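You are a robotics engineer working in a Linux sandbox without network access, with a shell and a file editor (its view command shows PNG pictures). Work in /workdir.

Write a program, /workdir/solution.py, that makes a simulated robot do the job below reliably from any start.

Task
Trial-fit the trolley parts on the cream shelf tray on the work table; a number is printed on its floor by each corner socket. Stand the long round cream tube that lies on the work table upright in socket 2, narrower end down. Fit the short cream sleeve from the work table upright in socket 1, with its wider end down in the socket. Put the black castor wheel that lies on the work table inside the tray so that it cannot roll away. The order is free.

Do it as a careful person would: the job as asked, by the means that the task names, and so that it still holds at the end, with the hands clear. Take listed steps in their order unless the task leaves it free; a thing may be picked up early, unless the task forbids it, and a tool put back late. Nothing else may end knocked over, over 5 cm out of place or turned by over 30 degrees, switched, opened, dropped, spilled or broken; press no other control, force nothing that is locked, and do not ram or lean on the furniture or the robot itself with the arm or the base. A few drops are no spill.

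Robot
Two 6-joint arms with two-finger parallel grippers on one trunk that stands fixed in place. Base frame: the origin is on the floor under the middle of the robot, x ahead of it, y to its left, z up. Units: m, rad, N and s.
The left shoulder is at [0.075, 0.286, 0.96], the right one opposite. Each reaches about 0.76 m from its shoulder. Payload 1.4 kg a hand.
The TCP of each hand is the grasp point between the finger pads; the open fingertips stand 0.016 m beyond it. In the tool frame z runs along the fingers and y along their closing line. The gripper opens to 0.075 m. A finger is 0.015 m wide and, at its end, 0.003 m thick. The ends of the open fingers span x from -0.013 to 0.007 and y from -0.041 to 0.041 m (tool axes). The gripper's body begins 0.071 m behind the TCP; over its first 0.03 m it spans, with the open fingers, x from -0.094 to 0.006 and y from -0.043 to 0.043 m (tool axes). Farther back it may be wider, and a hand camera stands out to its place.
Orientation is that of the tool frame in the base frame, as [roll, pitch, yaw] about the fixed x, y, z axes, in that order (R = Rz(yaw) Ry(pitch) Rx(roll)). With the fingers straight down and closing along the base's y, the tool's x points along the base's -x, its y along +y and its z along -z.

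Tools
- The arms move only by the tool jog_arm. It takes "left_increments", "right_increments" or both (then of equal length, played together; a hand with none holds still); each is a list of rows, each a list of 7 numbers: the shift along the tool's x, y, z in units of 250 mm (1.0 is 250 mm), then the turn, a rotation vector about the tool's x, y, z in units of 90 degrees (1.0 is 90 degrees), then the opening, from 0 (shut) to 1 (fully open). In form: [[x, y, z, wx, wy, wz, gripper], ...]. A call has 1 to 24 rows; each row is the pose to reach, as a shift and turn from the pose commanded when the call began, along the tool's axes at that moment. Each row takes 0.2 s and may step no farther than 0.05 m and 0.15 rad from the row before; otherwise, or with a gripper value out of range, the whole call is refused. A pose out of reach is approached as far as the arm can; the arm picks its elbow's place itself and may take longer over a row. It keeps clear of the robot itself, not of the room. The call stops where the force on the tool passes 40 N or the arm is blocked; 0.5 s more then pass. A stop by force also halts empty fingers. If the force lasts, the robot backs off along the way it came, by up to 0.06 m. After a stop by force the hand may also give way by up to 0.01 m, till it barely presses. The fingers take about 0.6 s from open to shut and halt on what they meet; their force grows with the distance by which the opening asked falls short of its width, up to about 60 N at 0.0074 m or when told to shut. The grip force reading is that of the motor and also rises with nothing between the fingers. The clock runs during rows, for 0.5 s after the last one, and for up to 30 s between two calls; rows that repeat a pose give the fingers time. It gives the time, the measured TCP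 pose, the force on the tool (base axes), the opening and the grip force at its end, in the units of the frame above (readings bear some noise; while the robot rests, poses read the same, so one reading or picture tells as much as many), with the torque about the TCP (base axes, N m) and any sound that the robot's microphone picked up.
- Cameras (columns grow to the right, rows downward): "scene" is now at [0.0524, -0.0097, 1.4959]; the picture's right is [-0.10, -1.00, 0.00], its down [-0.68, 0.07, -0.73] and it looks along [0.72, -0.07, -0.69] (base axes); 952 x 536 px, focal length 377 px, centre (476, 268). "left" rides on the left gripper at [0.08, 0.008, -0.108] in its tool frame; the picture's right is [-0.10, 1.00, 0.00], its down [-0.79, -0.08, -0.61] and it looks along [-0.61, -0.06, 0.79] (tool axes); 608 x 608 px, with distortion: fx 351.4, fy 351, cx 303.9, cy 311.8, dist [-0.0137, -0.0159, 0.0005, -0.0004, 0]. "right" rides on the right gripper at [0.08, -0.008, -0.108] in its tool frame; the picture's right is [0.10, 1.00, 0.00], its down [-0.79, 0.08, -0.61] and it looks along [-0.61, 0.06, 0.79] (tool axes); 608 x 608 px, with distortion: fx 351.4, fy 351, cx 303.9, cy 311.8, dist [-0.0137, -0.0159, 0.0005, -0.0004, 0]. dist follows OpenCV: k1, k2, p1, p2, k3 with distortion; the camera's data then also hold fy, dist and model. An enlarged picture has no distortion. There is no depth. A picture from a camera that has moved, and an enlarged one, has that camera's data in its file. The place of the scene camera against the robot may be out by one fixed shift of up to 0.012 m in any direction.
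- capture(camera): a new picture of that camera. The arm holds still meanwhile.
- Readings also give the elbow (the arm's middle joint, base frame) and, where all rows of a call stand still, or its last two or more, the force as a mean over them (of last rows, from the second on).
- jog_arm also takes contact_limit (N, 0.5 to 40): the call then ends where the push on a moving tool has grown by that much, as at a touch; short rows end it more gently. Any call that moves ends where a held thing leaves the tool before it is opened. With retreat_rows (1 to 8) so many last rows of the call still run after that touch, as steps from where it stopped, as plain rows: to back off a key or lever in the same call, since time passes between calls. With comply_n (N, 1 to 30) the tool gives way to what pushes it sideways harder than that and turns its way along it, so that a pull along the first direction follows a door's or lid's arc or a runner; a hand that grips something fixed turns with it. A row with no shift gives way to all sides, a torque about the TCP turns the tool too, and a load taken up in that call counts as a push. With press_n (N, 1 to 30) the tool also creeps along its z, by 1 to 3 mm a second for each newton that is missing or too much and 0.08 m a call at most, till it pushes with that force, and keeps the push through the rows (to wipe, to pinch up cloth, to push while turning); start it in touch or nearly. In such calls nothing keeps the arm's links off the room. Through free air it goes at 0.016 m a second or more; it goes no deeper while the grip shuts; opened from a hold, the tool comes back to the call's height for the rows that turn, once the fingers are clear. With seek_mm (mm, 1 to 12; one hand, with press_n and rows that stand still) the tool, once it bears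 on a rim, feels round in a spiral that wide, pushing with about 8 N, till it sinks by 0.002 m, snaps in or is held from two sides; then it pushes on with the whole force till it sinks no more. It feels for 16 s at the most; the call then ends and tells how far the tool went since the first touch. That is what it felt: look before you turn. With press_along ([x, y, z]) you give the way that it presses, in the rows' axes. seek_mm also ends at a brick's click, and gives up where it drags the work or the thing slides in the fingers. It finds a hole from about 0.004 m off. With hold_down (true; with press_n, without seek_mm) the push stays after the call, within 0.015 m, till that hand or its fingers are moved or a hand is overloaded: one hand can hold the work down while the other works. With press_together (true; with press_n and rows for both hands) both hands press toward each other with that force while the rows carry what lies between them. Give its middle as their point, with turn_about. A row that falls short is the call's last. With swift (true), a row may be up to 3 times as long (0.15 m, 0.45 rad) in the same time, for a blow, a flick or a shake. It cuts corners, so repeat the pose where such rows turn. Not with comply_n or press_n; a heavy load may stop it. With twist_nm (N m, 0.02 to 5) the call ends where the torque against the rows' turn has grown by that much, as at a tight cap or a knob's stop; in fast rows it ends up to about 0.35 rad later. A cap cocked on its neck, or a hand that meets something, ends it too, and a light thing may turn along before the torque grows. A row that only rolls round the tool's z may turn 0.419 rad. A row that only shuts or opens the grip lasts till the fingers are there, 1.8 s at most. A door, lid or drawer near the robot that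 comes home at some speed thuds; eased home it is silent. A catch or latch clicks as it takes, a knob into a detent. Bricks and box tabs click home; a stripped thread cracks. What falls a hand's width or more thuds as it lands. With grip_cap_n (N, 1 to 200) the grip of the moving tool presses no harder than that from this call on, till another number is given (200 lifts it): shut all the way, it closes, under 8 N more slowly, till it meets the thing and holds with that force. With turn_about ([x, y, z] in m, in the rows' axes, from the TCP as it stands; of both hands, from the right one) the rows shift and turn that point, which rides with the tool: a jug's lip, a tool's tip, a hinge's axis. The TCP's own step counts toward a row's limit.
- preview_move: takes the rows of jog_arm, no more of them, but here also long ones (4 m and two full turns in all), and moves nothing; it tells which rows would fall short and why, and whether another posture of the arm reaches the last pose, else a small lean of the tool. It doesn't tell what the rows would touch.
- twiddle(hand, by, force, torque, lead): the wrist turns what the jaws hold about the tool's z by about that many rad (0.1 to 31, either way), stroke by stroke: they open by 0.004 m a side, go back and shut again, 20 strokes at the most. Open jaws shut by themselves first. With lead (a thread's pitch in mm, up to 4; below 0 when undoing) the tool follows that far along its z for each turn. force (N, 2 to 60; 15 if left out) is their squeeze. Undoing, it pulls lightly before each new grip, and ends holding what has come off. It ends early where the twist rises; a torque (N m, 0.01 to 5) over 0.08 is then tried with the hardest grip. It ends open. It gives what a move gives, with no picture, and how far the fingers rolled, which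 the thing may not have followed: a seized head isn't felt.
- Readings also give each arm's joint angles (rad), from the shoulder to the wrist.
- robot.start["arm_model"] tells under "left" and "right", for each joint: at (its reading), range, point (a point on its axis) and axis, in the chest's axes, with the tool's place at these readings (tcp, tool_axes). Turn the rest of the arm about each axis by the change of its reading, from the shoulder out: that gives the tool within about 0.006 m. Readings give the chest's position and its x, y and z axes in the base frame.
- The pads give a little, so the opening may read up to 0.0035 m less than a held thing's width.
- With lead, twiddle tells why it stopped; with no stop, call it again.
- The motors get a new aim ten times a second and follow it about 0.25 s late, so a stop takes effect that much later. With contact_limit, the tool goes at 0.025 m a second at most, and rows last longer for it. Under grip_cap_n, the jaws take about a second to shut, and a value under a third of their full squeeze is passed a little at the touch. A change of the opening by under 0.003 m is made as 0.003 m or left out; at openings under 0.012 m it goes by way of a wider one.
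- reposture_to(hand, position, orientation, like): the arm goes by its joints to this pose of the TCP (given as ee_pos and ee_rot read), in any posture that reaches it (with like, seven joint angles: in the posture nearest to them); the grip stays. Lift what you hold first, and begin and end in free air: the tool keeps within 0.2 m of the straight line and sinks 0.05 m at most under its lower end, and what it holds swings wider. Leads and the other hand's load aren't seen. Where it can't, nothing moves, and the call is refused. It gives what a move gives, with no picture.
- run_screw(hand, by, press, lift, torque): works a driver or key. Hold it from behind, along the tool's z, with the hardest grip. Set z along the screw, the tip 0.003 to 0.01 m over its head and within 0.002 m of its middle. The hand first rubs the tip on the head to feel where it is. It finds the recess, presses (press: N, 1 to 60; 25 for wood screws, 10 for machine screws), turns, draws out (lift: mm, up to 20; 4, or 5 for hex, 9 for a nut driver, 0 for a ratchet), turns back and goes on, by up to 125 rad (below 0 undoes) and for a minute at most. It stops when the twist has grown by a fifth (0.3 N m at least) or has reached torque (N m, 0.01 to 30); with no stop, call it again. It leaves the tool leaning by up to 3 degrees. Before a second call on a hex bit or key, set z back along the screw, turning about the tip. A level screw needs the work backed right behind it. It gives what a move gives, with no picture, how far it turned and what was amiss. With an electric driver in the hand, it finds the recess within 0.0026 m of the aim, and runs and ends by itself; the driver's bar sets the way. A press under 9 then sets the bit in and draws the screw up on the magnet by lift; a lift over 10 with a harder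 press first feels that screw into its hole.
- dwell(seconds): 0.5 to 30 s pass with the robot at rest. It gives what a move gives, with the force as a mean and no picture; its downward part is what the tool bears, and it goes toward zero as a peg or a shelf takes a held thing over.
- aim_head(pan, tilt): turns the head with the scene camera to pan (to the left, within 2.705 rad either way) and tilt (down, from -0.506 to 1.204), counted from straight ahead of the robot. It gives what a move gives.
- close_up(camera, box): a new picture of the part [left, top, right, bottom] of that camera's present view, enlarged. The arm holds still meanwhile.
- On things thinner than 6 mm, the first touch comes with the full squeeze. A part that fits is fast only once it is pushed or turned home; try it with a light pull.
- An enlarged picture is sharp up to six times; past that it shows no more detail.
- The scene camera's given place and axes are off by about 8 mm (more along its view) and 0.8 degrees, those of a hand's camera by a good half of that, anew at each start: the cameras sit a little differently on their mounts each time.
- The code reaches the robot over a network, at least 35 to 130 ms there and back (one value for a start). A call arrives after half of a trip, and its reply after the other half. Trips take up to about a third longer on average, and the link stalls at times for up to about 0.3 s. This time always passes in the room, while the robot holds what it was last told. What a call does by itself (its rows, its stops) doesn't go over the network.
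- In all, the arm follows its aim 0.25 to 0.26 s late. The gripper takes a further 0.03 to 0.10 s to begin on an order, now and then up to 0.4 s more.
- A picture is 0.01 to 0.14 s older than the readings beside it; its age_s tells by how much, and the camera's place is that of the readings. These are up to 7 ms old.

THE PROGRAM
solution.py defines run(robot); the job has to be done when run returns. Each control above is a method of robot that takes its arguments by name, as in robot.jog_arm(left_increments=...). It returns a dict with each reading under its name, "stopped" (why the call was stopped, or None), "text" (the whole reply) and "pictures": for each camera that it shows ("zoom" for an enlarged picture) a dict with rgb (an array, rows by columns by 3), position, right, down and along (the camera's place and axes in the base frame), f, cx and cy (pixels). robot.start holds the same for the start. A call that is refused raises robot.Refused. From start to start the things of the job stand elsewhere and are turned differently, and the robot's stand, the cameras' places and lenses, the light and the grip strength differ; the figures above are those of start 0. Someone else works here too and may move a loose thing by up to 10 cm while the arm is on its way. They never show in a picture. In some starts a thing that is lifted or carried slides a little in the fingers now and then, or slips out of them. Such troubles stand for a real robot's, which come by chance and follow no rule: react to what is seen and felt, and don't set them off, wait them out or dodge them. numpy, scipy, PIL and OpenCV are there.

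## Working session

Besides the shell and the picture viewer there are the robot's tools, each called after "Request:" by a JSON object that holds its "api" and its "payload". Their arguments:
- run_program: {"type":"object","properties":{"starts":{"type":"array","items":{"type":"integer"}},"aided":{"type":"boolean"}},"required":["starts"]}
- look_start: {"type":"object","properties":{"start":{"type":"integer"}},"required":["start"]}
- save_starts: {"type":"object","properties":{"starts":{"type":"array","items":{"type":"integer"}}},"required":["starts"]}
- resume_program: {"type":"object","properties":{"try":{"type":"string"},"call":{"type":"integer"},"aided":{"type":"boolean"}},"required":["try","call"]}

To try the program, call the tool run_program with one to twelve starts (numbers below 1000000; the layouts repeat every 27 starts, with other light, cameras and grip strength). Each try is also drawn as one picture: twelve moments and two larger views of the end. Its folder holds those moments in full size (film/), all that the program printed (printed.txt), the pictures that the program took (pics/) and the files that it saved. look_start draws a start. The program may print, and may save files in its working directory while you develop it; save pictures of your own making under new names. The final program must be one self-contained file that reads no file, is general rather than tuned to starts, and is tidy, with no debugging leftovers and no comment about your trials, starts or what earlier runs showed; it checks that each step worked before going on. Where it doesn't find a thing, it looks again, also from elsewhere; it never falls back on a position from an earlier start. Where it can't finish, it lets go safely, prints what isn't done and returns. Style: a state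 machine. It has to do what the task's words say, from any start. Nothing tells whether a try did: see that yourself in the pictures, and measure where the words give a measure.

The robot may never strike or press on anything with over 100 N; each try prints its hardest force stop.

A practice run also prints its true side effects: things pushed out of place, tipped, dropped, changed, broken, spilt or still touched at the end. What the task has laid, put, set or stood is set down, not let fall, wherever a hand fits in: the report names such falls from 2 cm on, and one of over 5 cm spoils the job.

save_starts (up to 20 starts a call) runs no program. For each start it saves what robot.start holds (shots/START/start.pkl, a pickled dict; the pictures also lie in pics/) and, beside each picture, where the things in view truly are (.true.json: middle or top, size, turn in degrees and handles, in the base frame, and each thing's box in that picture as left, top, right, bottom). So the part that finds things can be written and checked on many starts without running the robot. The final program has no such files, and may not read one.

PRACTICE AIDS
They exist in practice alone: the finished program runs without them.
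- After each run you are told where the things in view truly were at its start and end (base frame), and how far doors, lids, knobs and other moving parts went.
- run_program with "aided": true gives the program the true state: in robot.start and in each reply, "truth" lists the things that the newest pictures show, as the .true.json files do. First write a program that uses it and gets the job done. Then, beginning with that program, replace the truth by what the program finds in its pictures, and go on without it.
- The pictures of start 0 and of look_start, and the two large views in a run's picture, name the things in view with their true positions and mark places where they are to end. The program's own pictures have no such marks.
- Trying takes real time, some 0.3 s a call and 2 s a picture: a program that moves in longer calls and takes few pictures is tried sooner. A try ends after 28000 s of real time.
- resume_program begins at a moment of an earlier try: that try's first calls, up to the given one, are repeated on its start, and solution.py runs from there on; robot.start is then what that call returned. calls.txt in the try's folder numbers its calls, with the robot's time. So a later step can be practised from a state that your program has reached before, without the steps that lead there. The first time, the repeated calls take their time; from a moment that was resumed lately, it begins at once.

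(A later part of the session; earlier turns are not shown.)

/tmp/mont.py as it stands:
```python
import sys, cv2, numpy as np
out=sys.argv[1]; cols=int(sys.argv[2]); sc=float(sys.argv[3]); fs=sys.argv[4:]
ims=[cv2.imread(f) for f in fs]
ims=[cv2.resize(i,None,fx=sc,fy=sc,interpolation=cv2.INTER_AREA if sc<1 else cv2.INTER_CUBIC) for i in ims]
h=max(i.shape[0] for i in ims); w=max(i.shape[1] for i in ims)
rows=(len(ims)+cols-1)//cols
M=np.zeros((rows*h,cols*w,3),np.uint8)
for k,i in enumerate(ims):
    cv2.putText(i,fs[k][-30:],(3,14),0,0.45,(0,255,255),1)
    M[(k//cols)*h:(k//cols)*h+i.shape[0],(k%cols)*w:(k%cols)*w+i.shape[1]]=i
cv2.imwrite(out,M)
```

```bash
cd /workdir; cat dev/src/60_arm.py
```

```text
# ---------------------------------------------------------------- moving and looking with one arm

MOST_SKEW = 0.22
RUN_UP = np.array([0, -0.08, -0.07, 0.15, 0, 0])  # joint offsets that raise the hand by more than friction holds back
LEAST_SLACK = 0.014


class Trouble(Exception):
    """A step didn't go as planned."""


class Blocked(Trouble):
    """Something stopped the arm."""


class Arm:
    """One arm. Its hand is turned from its readings by `skew`, which is learnt from things of known direction."""

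    def __init__(self, robot, linkage):
        self.robot, self.linkage, self.name = robot, linkage, linkage.name
        self.readings = robot.start
        self.skew = np.eye(3)
        self.opening = self.width
        self.held = None  # the part in the fingers, in the tool frame
        self.height_error = 0.0  # how much higher than the survey the readings had it when it was picked up
        picture = robot.start["pictures"][self.name]
        self.camera = View(picture).camera.inside(self.reading)
        self.calibrated, self.last_view = False, None
        self.calibrate(picture)

    @property
    def width(self):
        return self.readings[f"{self.name}_width"]

    @property
    def reading(self):
        turn = Rotation.from_euler("xyz", self.readings[f"{self.name}_ee_rot"])
        return pose(self.readings[f"{self.name}_ee_pos"], turn.as_matrix())

    @property
    def tool(self):
        return pose(np.zeros(3), self.skew).carried_by(self.reading)

    def as_read(self, tool):
        return pose(tool.origin, tool.rotation @ self.skew.T)

    def slack(self, tool):
        return self.linkage.solve(tool.origin, self.as_read(tool).rotation)[1]

    def calibrate(self, picture):
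        """Find the camera's true place on the hand from the outline of the open fingers."""
        view = View(picture)
        view.shift_frame(view.camera, self.camera)
        guesses = [Body(Fingers(self.width), d * view.axes[2], np.eye(3)) for d in (0, -0.007, 0.007, -0.014, 0.014)]
        fingers = best_of([locate([view], guesses, 0.018, 0.006, 0.006, tries=3, grain=0.001)], 0.65)
        if fingers:
            self.camera, self.calibrated = self.camera.inside(fingers), True
        log("calib", self.name, fingers and (mm(fingers.origin), round(fingers.quality, 2)))  #DBG

    def follow(self, poses):
        """Pass through poses, given as the readings would show them."""
        start = self.reading
        grip = float(np.clip(self.opening / FULL_GAP, 0, 1))
        for first in range(0, len(poses), 24):
            steps = [place.inside(start) for place in poses[first:first + 24]]
            rows = [[*(step.origin / 0.25).tolist(), *(turn_vector(step.rotation) * 2 / np.pi).tolist(), grip]
                    for step in steps]
            self.readings = self.robot.jog_arm(**{f"{self.name}_increments": rows})
            log("   jog", len(rows), mm(poses[first + len(steps) - 1].origin - start.origin), "miss", mm(self.reading.origin - poses[first + len(steps) - 1].origin), self.readings[self.name + "_contact_force"], lvl=2)  #DBG
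            if self.held and self.width < self.held.shape.radius:
                shape, self.held = self.held.shape, None
                raise Trouble(f"the {shape.name} left the fingers")
            if self.readings["stopped"]:
                raise Blocked(f"the {self.name} arm was stopped: {self.readings['stopped']}")
            start = poses[first + len(steps) - 1]
            if "out of reach" in self.readings["text"]: log("SHORT", self.readings["text"].split("out of reach")[1][:200].split("\n")[0])  #DBG
            if norm(self.reading.origin - start.origin) > 0.05:
                raise Trouble(f"the {self.name} hand fell short of its way")

    def line_to(self, end, pace=0.012):
        start = self.reading
        count = int(max(norm(end.origin - start.origin) / pace, norm(start.turn_to(end)) / 0.06)) + 1
        return [start.toward(end, share) for share in (*(np.arange(1, count + 1) / count), 1.0)]

    def glide(self, tool, pace=0.012):
        """Go straight to a pose and come to rest."""
        self.follow(self.line_to(self.as_read(tool), pace))

    def come_down(self, tool, beyond=0.0):
        """Reach a pose, or go `beyond` it, in one descent, which takes up the joints' friction alike each time."""
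        goal = self.as_read(tool)
        joints = self.linkage.solve(goal.origin, goal.rotation)[0]
        raised = np.clip(joints + RUN_UP, JOINT_LOW + 0.03, JOINT_HIGH - 0.03)
        top, *descent = self.linkage.poses(np.linspace(raised, joints, 10))
        depths = [*np.linspace(0, beyond, round(beyond / 0.005) + 1)[1:], beyond]
        self.follow(self.line_to(top) + descent + [goal.moved(-depth * UP) for depth in depths])

    def lower(self, depth, most_lag):
        """Go down by `depth`, or until the hand lags too far behind its orders. Returns that lag."""
        top, gone, lag = self.tool.origin[2], 0.0, 0.0
        while gone < depth - 0.0025 and lag < most_lag:
            step, before = min(depth - gone, 0.008), gone
            self.shift(-step * UP, 0.003)
            gone = top - self.tool.origin[2]
            lag = max(lag + step - (gone - before), 0)
            log("   lower", mm([depth, gone, lag]), lvl=2)  #DBG
        return lag

    def press(self, force):
        """Push straight down and ease off. Each joint is sent as far past its place as that force bends it back."""
        here = self.reading
        joints = self.linkage.solve(here.origin, here.rotation)[0]
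        levers = (self.linkage.forward(joints + 1e-5 * np.eye(6))[0] - here.origin)[:, 2] / 1e-5
        shares = np.concatenate([np.arange(1, 11) / 10, [1, 1, 1], np.arange(9, -1, -1) / 10, [0]])
        way = self.linkage.poses(joints - shares[:, None] * force * levers / JOINT_STIFFNESS)
        self.follow(way[:-2] + [place.moved(-0.004 * UP) for place in way[-2:]])

    def settle(self, tool, within=0.003):
        """Glide to a pose and make up for what the soft joints leave. Corrections that only press are taken back."""
        self.glide(tool)
        misses = [tool.origin - self.tool.origin]
        while norm(misses[-1]) > within and len(misses) < 3:
            self.glide(tool)
            misses.append(tool.origin - self.tool.origin)
        if len(misses) == 3 and norm(misses[2] - misses[0]) < 0.3 * norm(misses[0]):
            self.shift(-misses[0] - misses[1])

    def drag(self, tool):
        """Pull what is gripped to a pose against its friction, and ease off so that the hand won't spring on."""
        lead = np.zeros(3)
        for _ in range(3):
            self.glide(tool, 0.005)
            lead += tool.origin - self.tool.origin
            if norm(tool.origin - self.tool.origin) < 0.004:
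                break
        self.shift(-unit(lead) * min(0.8 * norm(lead), 0.04))

    def shift(self, by, pace=0.012):
        self.glide(self.tool.moved(by), pace)

    def lift(self, height):
        """Raise the hand, taking it away from a near stand and drawing it in where the arm's reach would run out."""
        top = self.tool.moved([np.clip(0.06 - BEAM.distance(self.tool.origin), 0, 0.04), 0, height])
        self.glide(top.moved(unit((self.linkage.base - top.origin) * FLAT) * np.clip(0.02 - self.slack(top), 0, 0.03)))

    def travel(self, tool, obstacles):
        held = self.held and self.held.carried_by(pose(np.zeros(3), self.skew))
        way = route(self.linkage, self.reading, self.as_read(tool), max(self.width, self.opening), obstacles, held)
        if way is None:
            raise Trouble(f"the {self.name} arm has no clear way")
        self.follow(way)

    def set_opening(self, opening):
        self.opening = opening
        self.follow([self.reading])

    def look(self):
        picture = self.robot.capture(camera=self.name)["pictures"][self.name]
        if not self.calibrated and self.opening > 0:
            self.calibrate(picture)
        self.last_view = HandView(picture, self.camera, self.width)
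        return self.last_view

    def look_closely(self, view, place):
        """An enlarged picture around a place in the base frame."""
        point = self.tool.local(place)
        half = 0.03 * view.pixels_per_metre(point)
        middle = np.clip(view.project(point), half, view.size - half - 1)
        reply = self.robot.close_up(camera=self.name, box=[int(v) for v in (*(middle - half), *(middle + half))])
        return HandView(reply["pictures"]["zoom"], self.camera, self.width)

    def sight(self, view, body, reach, blockers=(), close=None):
        """Find a thing whose direction is known near where it is expected, and learn the skew from it."""
        tool = self.tool
        expected = body.inside(tool)
        blockers = [self.held] * bool(self.held) + [other.inside(tool) for other in blockers]
        angles, tries = ((0, -0.08, 0.08), 12) if reach > 0.02 else ((0,), 3)
        across = np.linalg.svd(expected.axis[None])[2][1:]
        turns = [turn_by(np.array(pair) @ across) for pair in itertools.product(angles, repeat=2)]
        about = expected.world(np.clip(expected.local(np.zeros(3))[2], 0, getattr(body.shape, "length", 0)) * UP)
        guesses = [expected.moved(depth * reach * unit(about - view.eye), turn, about)
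                   for turn in turns for depth in (0, -0.25, 0.25, -0.5, 0.5)]
        found = locate([view], guesses, reach, 0.01, 0.06, blockers, tries)
        if found and body.shape is POST:
            found = with_foot_fitted(view, found, blockers)
        snap(view, [found], blockers)  #DBG
        log("  sight", type(body.shape).__name__, found and (round(found.quality, 2), mm(found.origin - expected.origin), deg(np.cross(expected.axis, found.axis))))  #DBG
        if not found or found.quality < SEEN - 0.05:
            return None
        if close:
            found = sharpened([close], found, blockers)
            snap(close, [found], blockers)  #DBG
        skew = self.skew @ turn_onto(found.axis, expected.axis)
        if norm(turn_vector(skew)) > MOST_SKEW:
            return None
        if body.shape is not CASTOR:
            self.skew = skew
        return Body(body.shape, self.tool.world(found.origin), body.rotation, found.support)

    def sight_wall(self, wall):
        """Find the tray's wall under the fingers, and learn from it how far the hand is turned about them."""
        view, expected = self.look(), wall.inside(self.tool)
        guesses = [expected.moved([0, aside, 0], turn_about(2, angle))
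                   for aside in np.arange(-4, 5) * 0.008 for angle in np.arange(-5, 6) * 0.03]
        found = best_of([locate([view], guesses, 0.005, (0.003, 0.01, 0.003), (0.003, 0.003, 0.05))], SURE)
        snap(view, [found])  #DBG
        if found:
            self.skew = self.skew @ turn_onto(found.axis, expected.axis)
        return found and found.carried_by(self.tool)

    def check_held(self, view, blockers=(), close=None):
        """Measure how a tube sits in the fingers, searching widely if it has slid. False if it can't be made out."""
        blockers = [other.inside(self.tool) for other in blockers]
        slack = (0.005, 0.002, 0.005), (0.02, 0.06, 0.02)
        found = fit([view], self.held, *slack, blockers, WINDOWS[2:])
        if found.quality < SURE:
            guesses = [self.held.moved(0, turn_about(1, turn), np.zeros(3)) for turn in np.arange(-6, 7) * 0.07]
            found = best_of([found, locate([view], guesses, 0.03, *slack, blockers)])
        snap(view, [found], blockers)  #DBG
        log("  held", found and (round(found.quality, 2), mm(found.origin), deg(np.cross(self.held.axis, found.axis))), self.width)  #DBG
        if not found or found.quality < SEEN:
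            return False
        self.held = sharpened([close, view], found, blockers) if close else found
        return True

    def barely_holds(self):
        """Whether the long tube has slid so far out that the fingertips hardly reach past its axis."""
        outward = unit(np.cross(self.held.axis, [0, 1, 0]))
        reach = ((Fingers.OUTLINE - self.held.origin) @ outward * np.sign(outward[2])).max()
        return self.held.shape is POST and reach < 0.005

    def share_in_view(self, body, tool):
        """How much of a thing's outline the camera would see from a tool pose, even if it lay a little elsewhere."""
        view, near = self.last_view, body.inside(tool)
        shifts = 0.012 * np.vstack([np.eye(3), -np.eye(3)])
        return np.mean([len(visible_edges(view, near.moved(shift), [self.held])[0]) for shift in shifts])

    def depth_in(self, socket):
        """How deep the held tube is seen to stand in its socket, or None if that can't be made out."""
        view = self.look()
        close = self.look_closely(view, socket.origin)
        near = socket.inside(self.tool)
        _dump(view, close, near, self.held, true_depth(self.held.shape))  #DBG
        upright = self.held.moved(0, turn_onto(self.held.axis, near.axis), np.zeros(3))
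        self.held = fit([close, view], upright, 0.002, 0.003, [near], WINDOWS[1:3] + FINE_WINDOWS)
        rotation = turn_onto(near.axis, self.held.axis) @ near.rotation
        depths = np.arange(0.008, 0.022, 0.001)
        guesses = [Body(socket.shape, self.held.world(depth * UP), rotation) for depth in depths]
        found = best_of((fit([close], guess, 0.001, 0.03, [self.held], FINE_WINDOWS) for guess in guesses), 0.3)
        snap(close, [found], [self.held])  #DBG
        log("  depth", found and (round(found.quality, 2), mm(self.held.local(found.origin))), "by readings", mm(self.held.local(near.origin)), "true", true_depth(self.held.shape))  #DBG
        mouth = found and self.held.local(found.origin)
        return mouth[2] if found and norm(mouth[:2]) < 0.003 else None

    def pose_for(self, target, hold):
        """The tool pose near `hold` on the target that puts the held part on the target."""
        axes = hold.carried_by(target).rotation
        axes = turn_onto(axes @ self.held.axis, target.axis) @ axes
        return pose(target.origin - axes @ self.held.origin, axes)
```

```bash
cd /workdir; cat dev/src/70_job.py
```

```text
# ---------------------------------------------------------------- the job

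ORDER = (CASTOR, SLEEVE, POST)
HEAD_POSES = ((0.0, 0.92), (0.45, 1.05), (-0.45, 1.05), (0.0, 1.15))
SWINGS = (1.8, 0.9, 0.0)  # an arm rests at the first, and its camera searches from all
HOVER = 0.009  # a tube is lined up at this height over its socket
ENTRY_SHORT, ENTRY_LEANS = 0.002, (0.06, 0.04, 0.02, 0.0)
PUSHES = (22, 25, 28, 30)
MAX_ROUNDS = 36


class State(Enum):
    SURVEY = auto()
    SEARCH = auto()
    CHOOSE = auto()
    SLIDE_TRAY = auto()
    PICK = auto()
    CARRY_TO_SOCKET = auto()
    LINE_UP = auto()
    ENTER = auto()
    PUSH_HOME = auto()
    SET_DOWN = auto()
    RELEASE = auto()
    RECOVER = auto()
    FINISH = auto()
    END = auto()


class Job:
    """The state machine. Each state is a method that returns the next state."""

    def __init__(self, robot):
        self.robot = robot
        self.arms = [Arm(robot, linkage) for linkage in LINKAGES]
        self.surveyor = Surveyor(robot)
        self.arm = self.scene = self.move = self.socket = self.troubled = None
        self.tray_home = None  # where the tray stood before the robot shifted it
        self.expected = {}  # where each part was last seen or put
        self.placed = set()  # the parts that were set down at their goals or pushed home
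        self.failed_grasps = []
        self.attempts = dict.fromkeys(ORDER, 0)
        self.rounds = self.entries = self.slides_back = 0

    def run(self):
        state = State.SURVEY
        while state is not State.END:
            log("==", state.name)  #DBG
            try:
                state = getattr(self, state.name.lower())()
            except (Trouble, self.robot.Refused) as trouble:
                print(f"{state.name.lower()}: {trouble}")
                log("TROUBLE", trouble)  #DBG
                self.troubled = state
                self.rounds += 1
                state = State.RECOVER if self.rounds < MAX_ROUNDS + 6 or self.arm.held else State.FINISH

    def obstacles(self, shape=None):
        if not self.scene:
            return [Body(Tray(), np.array([0.6, 0.0, RIM]), np.eye(3))]
        return [self.scene.tray] + [body for key, body in self.expected.items() if key is not shape]

    def is_at_goal(self, shape):
        part = self.scene.parts.get(shape)
        if not part:
            return False
        if shape is CASTOR:
            return Tray().outline(self.scene.tray.local(part.origin)) < -0.02 and part.origin[2] < FLOOR + 0.04
        off = part.origin - self.scene.socket(SOCKET_NUMBER[shape]).origin
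        return norm(off[:2]) < 0.012 and off[2] < -0.006 and part.lean < 0.2

    def is_done(self, shape):
        return shape in self.placed and self.is_at_goal(shape)

    def swing(self, arm, swing):
        self.arm, perch = arm, arm.linkage.perch(swing)
        if norm(arm.reading.origin - perch.origin) > 0.05:
            arm.travel(perch, self.obstacles())

    def survey(self):
        """Swing the arms aside and find everything, from further head poses if need be."""
        self.rounds += 1
        for arm in self.arms:
            self.swing(arm, SWINGS[0])
        last = self.scene and replace(self.scene, parts=self.expected)
        found, scene = {}, None
        for pan, tilt in HEAD_POSES:
            scene = self.surveyor.survey(pan, tilt, last) or scene
            found = {**scene.parts, **found} if scene else found
            if len(found) == len(ORDER):
                break
        if not scene:
            return State.FINISH
        if not last:
            self.tray_home = scene.tray
        elif norm(scene.tray.origin - last.tray.origin) > 0.04:
            self.tray_home = self.tray_home.inside(last.tray).carried_by(scene.tray)  # someone else moved it
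        self.scene = replace(scene, parts=found)
        self.expected = {**{shape: last.with_tray_at(scene.tray).parts[shape] for shape in self.placed}, **found}
        report(self)  #DBG
        return State.CHOOSE if len(found) == len(ORDER) else State.SEARCH

    def search(self):
        """Look from elsewhere, with the hands' cameras, for what the head didn't find."""
        for arm in self.arms:
            arm.skew = np.eye(3)
        for swing, arm in itertools.product(SWINGS, self.arms):
            if len(self.scene.parts) < len(ORDER):
                with contextlib.suppress(Trouble):
                    self.swing(arm, swing)
                    self.scene.parts = self.surveyor.search(arm, self.scene)
                    self.expected.update(self.scene.parts)
                self.swing(arm, SWINGS[0])
        report(self)  #DBG
        if len(self.scene.parts) < len(ORDER) and self.surveyor.refuted:
            self.surveyor.refuted = []  # nothing better has turned up, so they get another chance
            return State.SURVEY
        return State.CHOOSE

    def choose(self):
        """Take the next part that can be moved. The tray is slid into reach where need be, and back in the end."""
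        planner = Planner(self.scene, self.failed_grasps)
        waiting = [shape for shape in ORDER if shape in self.scene.parts and not self.is_done(shape)]
        waiting.sort(key=lambda shape: self.attempts[shape] // 6)
        for shape in waiting if self.rounds < MAX_ROUNDS else []:
            tubes = [shape] + [other for other in waiting if other not in (shape, CASTOR)]
            slide = shape is not CASTOR and not planner.in_reach(shape) and planner.slide_into_reach(tubes)
            self.move, state = (slide, State.SLIDE_TRAY) if slide else (planner.next_move(shape), State.PICK)
            if self.move:
                self.arm = self.arms[self.move.arm]
                self.attempts[shape] += 1
                log("move", shape.name, state.name, self.arm.name, GRASPS[shape][self.move.grasp].round(2), mm(self.move.target.origin), deg(self.move.part.turn_to(self.move.target)), self.move.fits)  #DBG
                return state
        tray, home = self.scene.tray, self.tray_home
        if self.slides_back < 3 and (norm(tray.origin - home.origin) > 0.03 or norm(tray.turn_to(home)) > 0.2):
            self.slides_back += 1
            targets = [tray.toward(home, share) for share in (1, 0.7, 0.4)]
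            moves = (planner.slide_to(target) for target in targets if planner.can_slide(target, 0.005))
            self.move = next(filter(None, moves), None)
            if self.move:
                self.arm = self.arms[self.move.arm]
                return State.SLIDE_TRAY
        return State.FINISH

    def slide_tray(self):
        """Pinch a wall of the tray squarely and slide it over the table."""
        arm, tray = self.arm, self.scene.tray
        pinch = self.move.hold_at_part.carried_by(tray)
        log("slide", arm.name, mm(self.move.target.origin - tray.origin), deg(tray.turn_to(self.move.target)), "at", mm(pinch.origin))  #DBG
        self.failed_grasps.append(pinch)
        arm.opening, arm.skew = TRAY_GAP, np.eye(3)
        arm.travel(pinch.moved(0.06 * UP), self.obstacles())
        arm.settle(pinch.moved(0.035 * UP))
        outward = unit(pinch.rotation[:, 1] * FLAT)
        outward *= np.sign(outward @ (pinch.origin - tray.origin))
        wall = arm.sight_wall(Body(Wall(), pinch.origin, np.column_stack([UP, outward, np.cross(UP, outward)])))
        log("  wall", wall and (round(wall.quality, 2), mm(wall.origin - pinch.origin)), "skew", deg(turn_vector(arm.skew)))  #DBG
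        if not wall:
            raise Trouble("the tray's wall isn't where it was seen")
        pinch = pinch.moved((wall.origin - pinch.origin) @ outward * outward)
        arm.settle(pinch)
        arm.set_opening(0.0)
        log("  pinched", arm.width, mm(arm.tool.origin - pinch.origin))  #DBG
        if not 0.01 < arm.width < 0.026:
            raise Trouble("the fingers missed the tray's wall")
        goal = arm.tool.inside(tray).carried_by(self.move.target)
        self.scene = self.scene.with_tray_at(self.move.target)
        self.expected.update(self.scene.parts)
        arm.drag(goal)
        log("  left", mm(goal.origin - arm.tool.origin), deg(arm.tool.turn_to(goal)), arm.readings[arm.name + "_contact_force"])  #DBG
        if norm(goal.origin - arm.tool.origin) < 0.015:
            self.failed_grasps.pop()
        arm.set_opening(TRAY_GAP)
        arm.shift(0.06 * UP)
        return State.SURVEY

    def approach(self, grasp):
        """Close in on the part under the hand's camera. Returns how far it lies from where the survey had it."""
        arm, shape, tray = self.arm, self.move.part.shape, self.scene.tray
        surveyed, error, reach = self.scene.parts[shape], np.zeros(3), 0.04
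        arm.travel(grasp.moved(-APPROACH * grasp.axis), self.obstacles())
        for standoff in (APPROACH, 0.035, 0.0):
            within = 0.003 + 0.1 * standoff
            for attempt in range(3):
                if standoff < APPROACH or attempt:
                    arm.settle(grasp.moved(error - standoff * grasp.axis), within)
                part = arm.sight(arm.look(), surveyed.moved(error), reach, [tray.moved(error), BEAM])
                if not part or norm(part.origin - surveyed.origin) > 0.05:
                    self.surveyor.refuted.append(surveyed)
                    raise Trouble(f"the {shape.name} isn't where it was seen")
                shift = part.origin - surveyed.origin - error
                if shape is POST and not shows_foot(part):
                    shift -= (shift @ surveyed.axis) * surveyed.axis
                error, reach = error + shift, 0.015
                off = norm(grasp.origin + error - standoff * grasp.axis - arm.tool.origin)
                log("  off", standoff, mm(grasp.moved(error - standoff * grasp.axis).inside(arm.tool).origin), deg(arm.tool.turn_to(grasp)))  #DBG
                if off < within * (1 + attempt / 2):
                    break
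        if off > 0.008:
            raise Trouble(f"the hand doesn't get to the {shape.name}")
        return error

    def pick(self):
        """Grip the part and lift it, unless it stands in its socket and only needs the push."""
        arm, shape = self.arm, self.move.part.shape
        arm.opening = self.move.gap
        grasp = self.move.hold_at_part.carried_by(self.move.part)
        self.placed.discard(shape)
        self.failed_grasps.append(grasp)
        balls = hand_balls(arm.opening)
        lowest = (grasp.world(balls[:, :3])[:, 2] - balls[:, 3]).min()
        error = self.approach(grasp.moved(max(ground_under(self.scene.tray, grasp.origin) + 0.004 - lowest, 0) * UP))
        before = self.move.part.moved(error).inside(arm.tool)
        arm.set_opening(0.0)
        if not 2 * shape.radius - 0.011 < arm.width < 2 * shape.radius + 0.007:
            raise Trouble(f"the fingers missed the {shape.name}")
        middle, squared = before.world(self.move.hold_at_part.origin), turn_onto(before.axis, before.axis * [1, 0, 1])
        arm.held = before.moved(-middle * [0, 1, 0], squared, middle)  # the fingers centre it and turn it square
        arm.height_error = error[2]
        self.expected.pop(shape)
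        if shape is not CASTOR and self.is_at_goal(shape):
            self.socket = self.scene.socket(SOCKET_NUMBER[shape]).moved(error)
            return State.PUSH_HOME
        arm.lift(LIFT)
        self.failed_grasps.pop()
        if shape is not CASTOR and arm.check_held(arm.look()) and arm.barely_holds():
            print(f"pick: the {shape.name} has slid to the fingertips")
            self.move = self.move.undone()
        return State.CARRY_TO_SOCKET if self.move.fits else State.SET_DOWN

    def over_socket(self, height, back=0.0):
        tool = self.arm.pose_for(seated(self.arm.held.shape, self.socket, -height), self.move.hold_at_target)
        return tool.moved(-back * unit(tool.axis * FLAT))

    def foot_from_socket(self):
        return self.arm.held.carried_by(self.arm.tool).origin - self.socket.origin

    def is_in_socket(self):
        foot = self.foot_from_socket()
        return foot[2] < -0.005 and norm(foot[:2]) < 0.015

    def outward(self):
        return unit((self.socket.origin - self.arm.linkage.base) * FLAT)

    def entry_pose(self, height):
        """The tube leans away from the shoulder with its foot a little short, since a push slides the foot outward."""
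        outward, foot = self.outward(), self.socket.origin + height * UP
        tools = [self.over_socket(height).moved(-ENTRY_SHORT * outward, turn_by(lean * np.cross(UP, outward)), foot)
                 for lean in ENTRY_LEANS]
        return next((tool for tool in tools if self.arm.slack(tool.moved(0.03 * UP)) > LEAST_SLACK), tools[-1])

    def measure(self, reach):
        """See the tube and its socket in one picture."""
        arm, view = self.arm, self.arm.look()
        shape = arm.held.shape
        close = arm.look_closely(view, self.socket.origin + HOVER / 2 * UP) if reach < 0.02 else None
        if not arm.check_held(view, [self.socket], close):
            raise Trouble(f"the {shape.name} can't be made out in the fingers")
        socket = arm.sight(view, self.socket, reach, close=close) or close and arm.sight(view, self.socket, 0.04)
        if not socket or norm(socket.origin - self.scene.socket(SOCKET_NUMBER[shape]).origin) > 0.05:
            raise Trouble("the socket isn't where it was seen")
        self.socket = socket
        log("  miss rtz", mm(np.array([self.outward(), np.cross(UP, self.outward()), UP]) @ self.foot_from_socket()), deg(np.cross(UP, arm.held.carried_by(arm.tool).axis)), "skew", deg(turn_vector(arm.skew)), arm.readings[arm.name + "_contact_force"])  #DBG

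    def carry_to_socket(self):
        """Bring the tube upright before its socket and find that with the hand's camera."""
        arm, shape = self.arm, self.arm.held.shape
        self.socket, self.entries = self.scene.socket(SOCKET_NUMBER[shape]), 0
        self.check_hold()
        spots = [self.over_socket(height, back) for height in (0.032, 0.042) for back in (0, 0.025, 0.05)]
        log("  spots", [(round(arm.share_in_view(self.socket, tool)), round(1000 * arm.slack(tool.moved(0.018 * UP)))) for tool in spots])  #DBG
        spot = max(spots, key=lambda tool: (min(arm.slack(tool.moved(0.018 * UP)), LEAST_SLACK),
                                            arm.share_in_view(self.socket, tool)))
        arm.travel(spot.moved(0.018 * UP), self.obstacles(shape))
        arm.settle(spot, 0.006)
        self.measure(0.04)
        return State.LINE_UP

    def check_hold(self):
        """The tube may have slid in the fingers, so that the hand couldn't take it all the way in."""
        arm, shape = self.arm, self.arm.held.shape
        socket = self.scene.socket(SOCKET_NUMBER[shape])
        tool = arm.pose_for(seated(shape, socket), self.move.hold_at_target)
        room = hand_room(tool.origin, tool.rotation, arm.width, self.obstacles(shape))
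        log("  hold", mm([arm.slack(tool), room]), mm(tool.origin - socket.origin))  #DBG
        if arm.slack(tool) < 0.008 or room < -0.003 or tool.origin[2] > RIM + 0.06 or arm.barely_holds():
            raise Trouble(f"the {shape.name} doesn't sit right in the fingers")

    def line_up(self):
        """Come down over the socket again and again, until the tube ends up where it is meant to."""
        for attempt in range(8):
            self.arm.come_down(self.entry_pose(HOVER if attempt else 2 * HOVER))
            self.measure(0.012)
            miss = self.foot_from_socket() + ENTRY_SHORT * self.outward()
            along, across = miss @ self.outward(), miss @ np.cross(UP, self.outward())
            if attempt and max(abs(across), abs(along) / 3, abs(miss[2] - HOVER) / 4) < 0.0005 + 0.00015 * attempt:
                break
        self.check_hold()
        return State.ENTER

    def enter(self):
        """Lower the tube into the socket and set it upright there; if it stays on the rim, line it up anew."""
        arm = self.arm
        arm.come_down(self.entry_pose(HOVER), HOVER + SNUG_DEPTH + 0.002)
        log("  entered rtz", mm(np.array([self.outward(), np.cross(UP, self.outward()), UP]) @ self.foot_from_socket()), true_depth(arm.held.shape), arm.readings[arm.name + "_contact_force"])  #DBG
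        if not self.is_in_socket():
            arm.lower(self.foot_from_socket()[2] + SNUG_DEPTH, 0.005)
            log("  entered rtz", mm(np.array([self.outward(), np.cross(UP, self.outward()), UP]) @ self.foot_from_socket()), true_depth(arm.held.shape), arm.readings[arm.name + "_contact_force"])  #DBG
        if self.is_in_socket():
            arm.glide(self.over_socket(-SNUG_DEPTH - 0.002), 0.003)
            log("  upright rtz", mm(np.array([self.outward(), np.cross(UP, self.outward()), UP]) @ self.foot_from_socket()), true_depth(arm.held.shape), arm.readings[arm.name + "_contact_force"])  #DBG
            return State.PUSH_HOME
        self.entries += 1
        if self.entries > 5:
            raise Trouble(f"the {arm.held.shape.name} doesn't go into its socket")
        arm.lift(0.03)
        return State.LINE_UP

    def push_home(self):
        """Push the tube down, harder each time, until it is seen at the bottom of the socket."""
        arm, shape, before = self.arm, self.arm.held.shape, 0.0
        arm.depth_in(self.socket)  #DBG
        for force in PUSHES:
            was = arm.tool  #DBG
            with contextlib.suppress(Blocked):
                arm.press(force)
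            log("  pushed", force, mm(arm.tool.origin - was.origin), deg(turn_vector(arm.tool.rotation @ was.rotation.T)), arm.readings[arm.name + "_contact_force"])  #DBG
            depth = arm.depth_in(self.socket) or -self.foot_from_socket()[2] - 0.001
            if depth > SOCKET_DEPTH - 0.0005 or SOCKET_DEPTH - 0.0015 < depth < before + 0.0003:
                break
            before = depth
        else:
            print(f"The {shape.name} is {depth * 1000:.0f} mm deep in its socket and goes no further.")
        self.placed.add(shape)
        return State.RELEASE

    def set_down(self):
        """Lower the part until the ground has taken it."""
        arm, shape = self.arm, self.arm.held.shape
        target = self.move.target.moved(arm.height_error * UP)
        arm.travel(arm.pose_for(target, self.move.hold_at_target).moved(LIFT * UP), self.obstacles(shape))
        if shape is not CASTOR:
            arm.check_held(arm.look())
        down = arm.pose_for(target, self.move.hold_at_target)
        arm.come_down(down.moved(0.015 * UP))
        log("  above", mm(arm.tool.origin - down.origin), arm.readings[arm.name + "_contact_force"])  #DBG
        lag = arm.lower(arm.tool.origin[2] - down.origin[2] + 0.007, 0.012)
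        arm.shift(lag * UP)
        log("  down", mm(arm.tool.origin - down.origin), arm.readings[arm.name + "_contact_force"])  #DBG
        if shape is CASTOR:
            self.placed.add(shape)
        return State.RELEASE

    def release(self):
        arm = self.arm
        shape, arm.held = arm.held.shape, None
        self.expected[shape] = self.move.target
        arm.look()  #DBG
        log("  release", shape.name, true_of(shape))  #DBG
        arm.set_opening(grasp_gap(shape))
        arm.look()  #DBG
        log("  released", true_of(shape))  #DBG
        arm.shift(-APPROACH * arm.tool.axis)
        return State.SURVEY

    def recover(self):
        """Set down what is still held, or leave it in its socket; else open the hand and take it out of the way."""
        arm = self.arm
        if not arm.held:
            arm.skew = np.eye(3)
            arm.set_opening(max(arm.opening, 0.06))
            if arm.tool.origin[2] < RIM + 0.08:
                ways_out = [arm.tool.moved(0.05 * (UP - share * arm.tool.axis)) for share in (1, 0.5, 0)]
                with contextlib.suppress(Trouble):
                    arm.glide(max(ways_out, key=lambda tool: min(arm.slack(tool), LEAST_SLACK)))
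            return State.SURVEY
        if self.troubled in (State.ENTER, State.PUSH_HOME) and self.is_in_socket():
            return State.RELEASE
        if self.troubled in (State.SET_DOWN, State.RECOVER):
            with contextlib.suppress(Blocked, self.robot.Refused):
                lag = arm.lower(arm.tool.origin[2] - TABLE, 0.02)
                arm.shift(lag * UP)
            return State.RELEASE
        arm.lift(0.05)
        self.move = Planner(self.scene).put_aside(self.move) or self.move.undone()
        return State.SET_DOWN

    def finish(self):
        if not self.scene:
            print("Not done: the tray wasn't found.")
            return State.END
        undone = [shape.name for shape in ORDER if not self.is_done(shape)]
        print(f"Not done: {', '.join(undone)}." if undone else "All three parts are in place.")
        return State.END


def run(robot):
    Job(robot).run()
```

```bash
cd /workdir; python /tmp/mont.py /tmp/m1.png 3 0.8 runs/041_start2049/snap/198_1.jpg runs/041_start2049/snap/200_2.jpg runs/041_start2049/snap/204_3.jpg runs/041_start2049/snap/209_4.jpg runs/041_start2049/snap/213_5.jpg runs/041_start2049/snap/217_6.jpg; grep -n "" runs/041_start2049/log.txt | sed -n '/ 19[0-9] /,/ 245 /p' | cut -c1-220 | head -90
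```

```text
(no output)
```

View /tmp/m1.png

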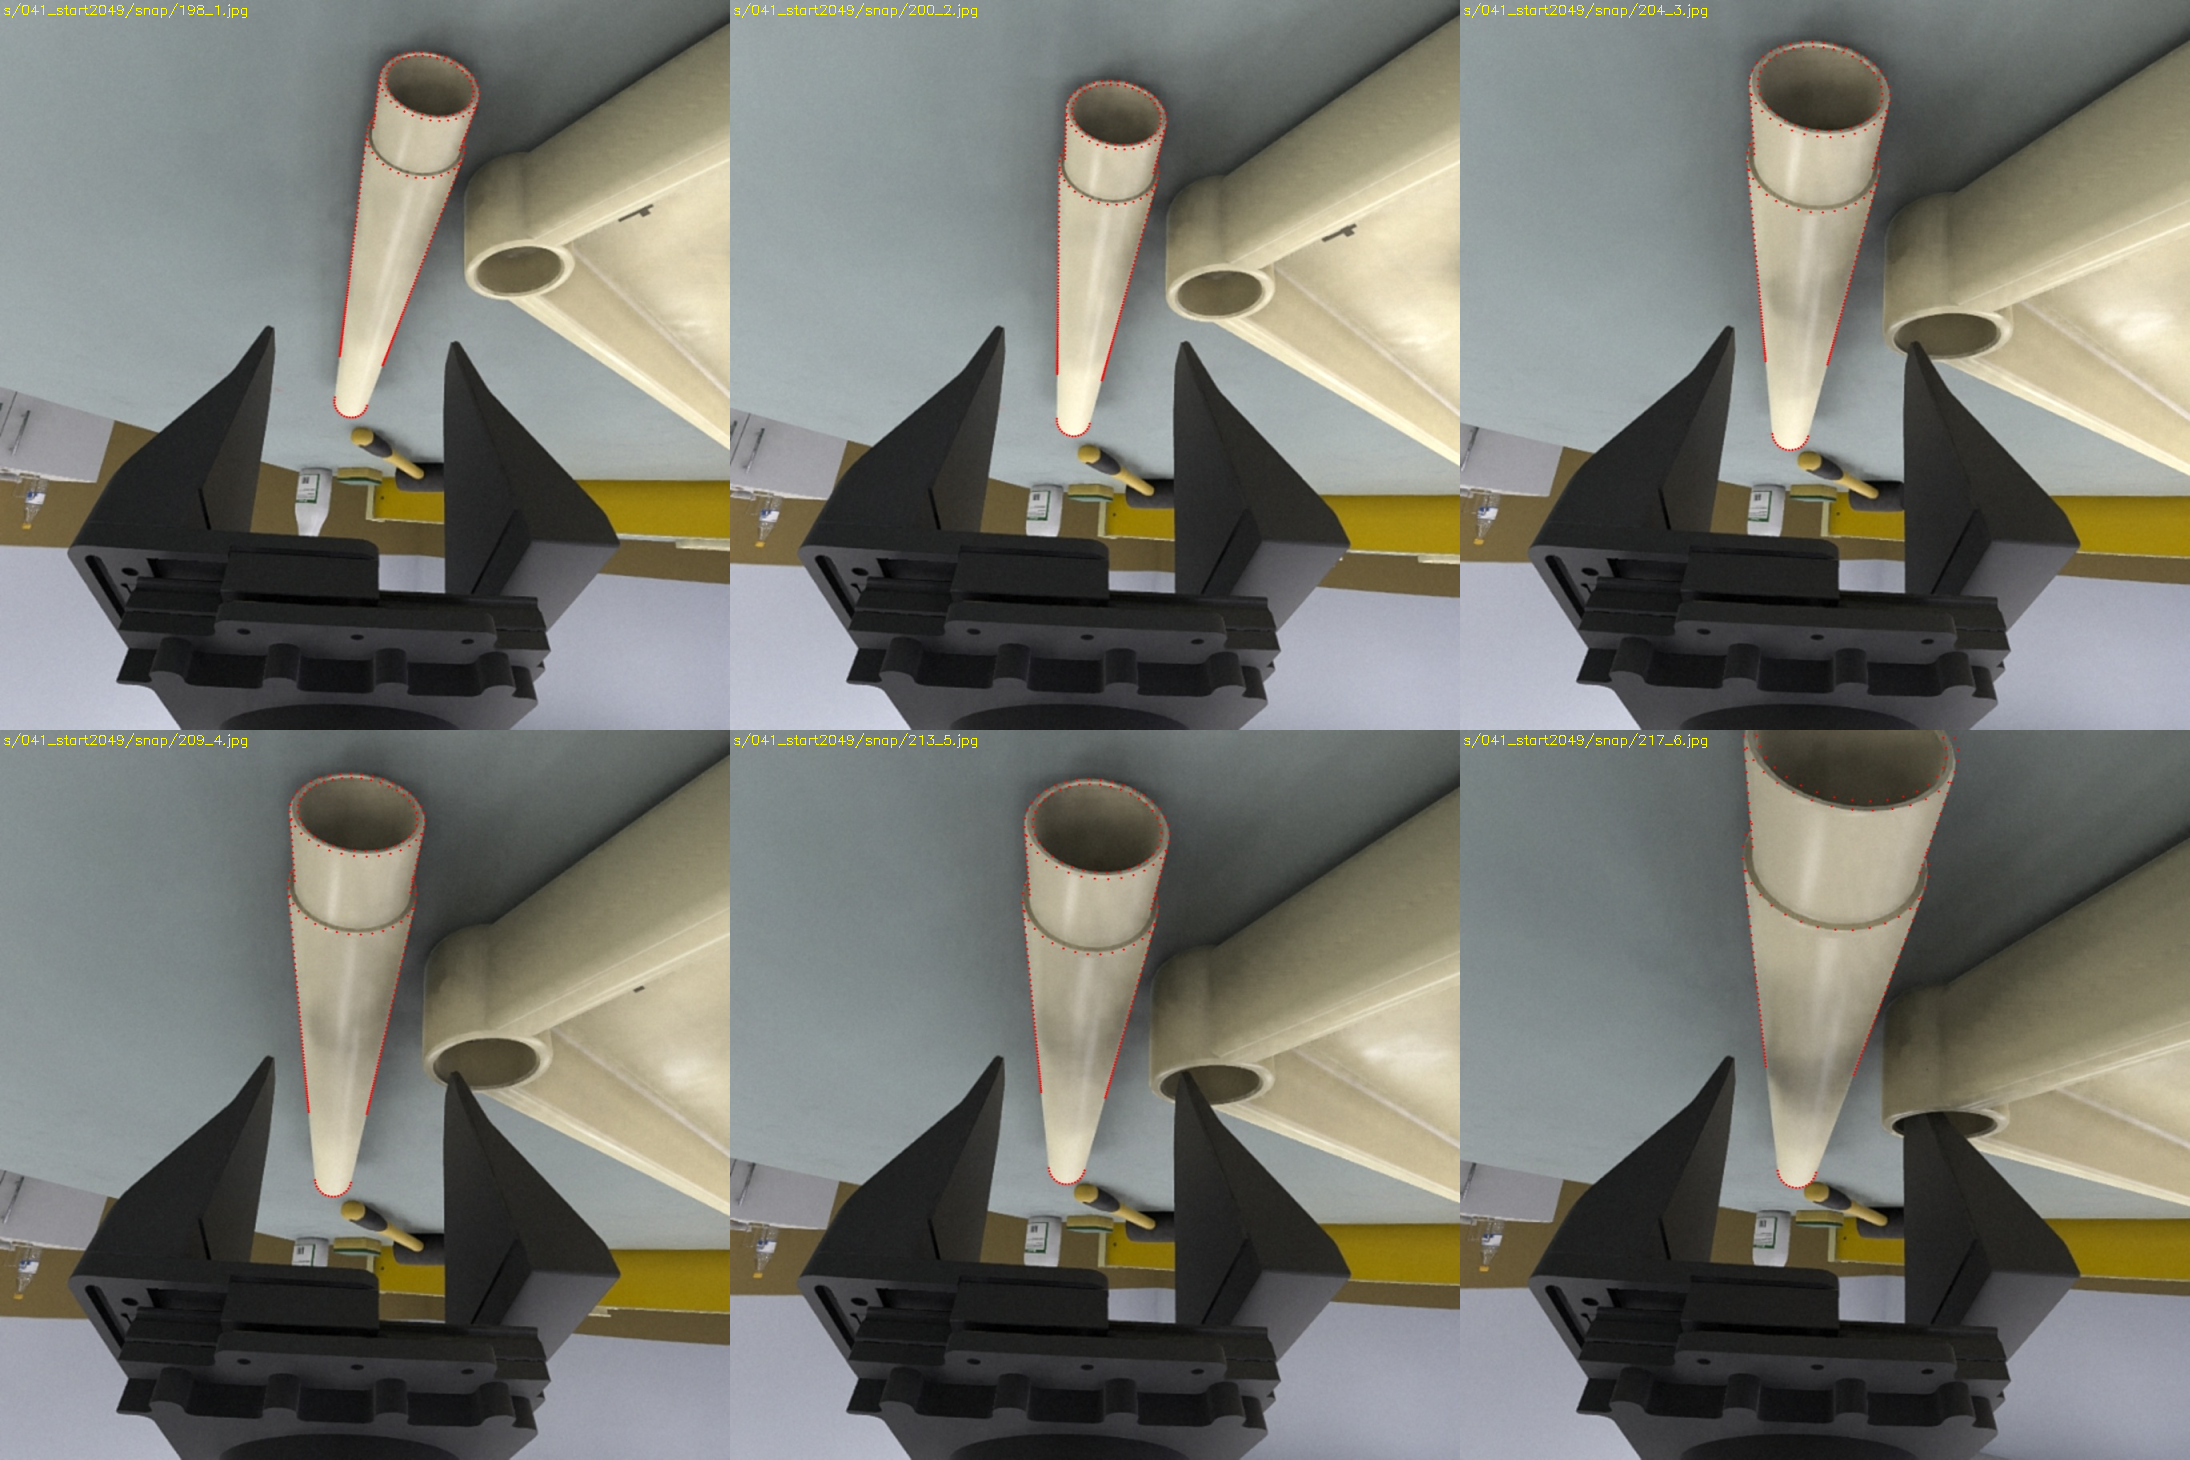

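```bash
cd /workdir; grep -n "" runs/041_start2049/log.txt | cut -c1-240 | sed -n '1,12p'; echo; grep -n "== PICK\|move \|TROUBLE\|== SURVEY" runs/041_start2049/log.txt | cut -c1-200
```

```text
1:[0] calib left ([-2.1, 0.8, 8.1], 0.92)
2:[0] calib right ([-6.0, 0.3, 3.7], 0.84)
3:[0] == SURVEY
4:[1].    jog 24 [-182.8, 223.1, 17.3] miss [1.0, 0.5, -1.0] [1.9, 2.6, 1.9]
5:[2].    jog 10 [-114.1, 0.3, 6.5] miss [0.3, 2.5, -0.9] [1.0, 2.1, 1.3]
6:[3].    jog 24 [-205.9, -185.9, 18.3] miss [1.4, -1.0, -0.8] [0.7, 2.1, -2.4]
7:[4].    jog 10 [-104.2, 7.1, 6.2] miss [0.0, -1.4, -1.7] [0.2, -1.4, 1.2]
8:[10].    sockets [0.76, 0.86, 0.84, 0.83]
9:[11].    cand castor wheel [(0.72, np.True_), (0.69, np.True_)]
10:[13].    cand long tube [(0.81, np.True_), (0.81, np.True_)]
11:[14].    cand short sleeve [(0.69, np.True_), (0.69, np.True_)]
12:[14] tray [513.2, 356.4, 805.0] -55.1 0.82 {3: 0, 4: 1, 1: 2, 2: 3} from home [0.0, 0.0, 0.0] 0.0 true [0.506, 0.363, 0.771]

3:[0] == SURVEY
17:[14] move castor wheel PICK right [0.   0.   0.79 0.8  1.  ] [425.0, 210.0, 792.0] [18.1, -22.2, -76.9] False
18:[14] == PICK
58:[40] == SURVEY
72:[54] move short sleeve SLIDE_TRAY left [0.05 0.01 0.61 0.   1.  ] [463.3, 296.5, 805.0] [-0.0, -0.0, 25.8] False
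91:[68] == SURVEY
104:[81] move short sleeve SLIDE_TRAY left [0.05 0.01 0.61 0.   1.  ] [458.4, 302.3, 805.0] [0.0, 0.0, 8.6] False
122:[94] == SURVEY
135:[107] move short sleeve PICK left [0.05 0.01 0.61 0.   1.  ] [285.0, 630.0, 759.5] [0.2, -0.3, -72.0] False
136:[107] == PICK
174:[132] == SURVEY
186:[144] move short sleeve PICK left [0.05 0.01 0.94 0.2  1.  ] [716.8, 468.8, 785.0] [0.2, -0.3, -62.7] True
187:[144] == PICK
244:[182] == SURVEY
257:[194] move long tube PICK right [0.08 0.   2.09 0.5  0.  ] [285.0, 140.0, 788.5] [0.2, -0.2, 49.0] False
258:[194] == PICK
292:[220] TROUBLE the right arm was stopped: stopped in row 3 (right hand): the arm was blocked (hand on something outside); the commanded pose is now the measured one
296:[222] == SURVEY
309:[235] move long tube PICK right [0.04 0.   2.2  1.5  0.  ] [355.0, 140.0, 788.5] [0.2, -0.2, 49.0] False
310:[235] == PICK
348:[260] == SURVEY
361:[273] move long tube PICK left [0.06 0.   1.15 0.   1.  ] [410.9, 585.2, 785.0] [46.6, -81.3, -46.4] True
362:[273] == PICK
412:[306] == SURVEY
445:[334] == SURVEY
```

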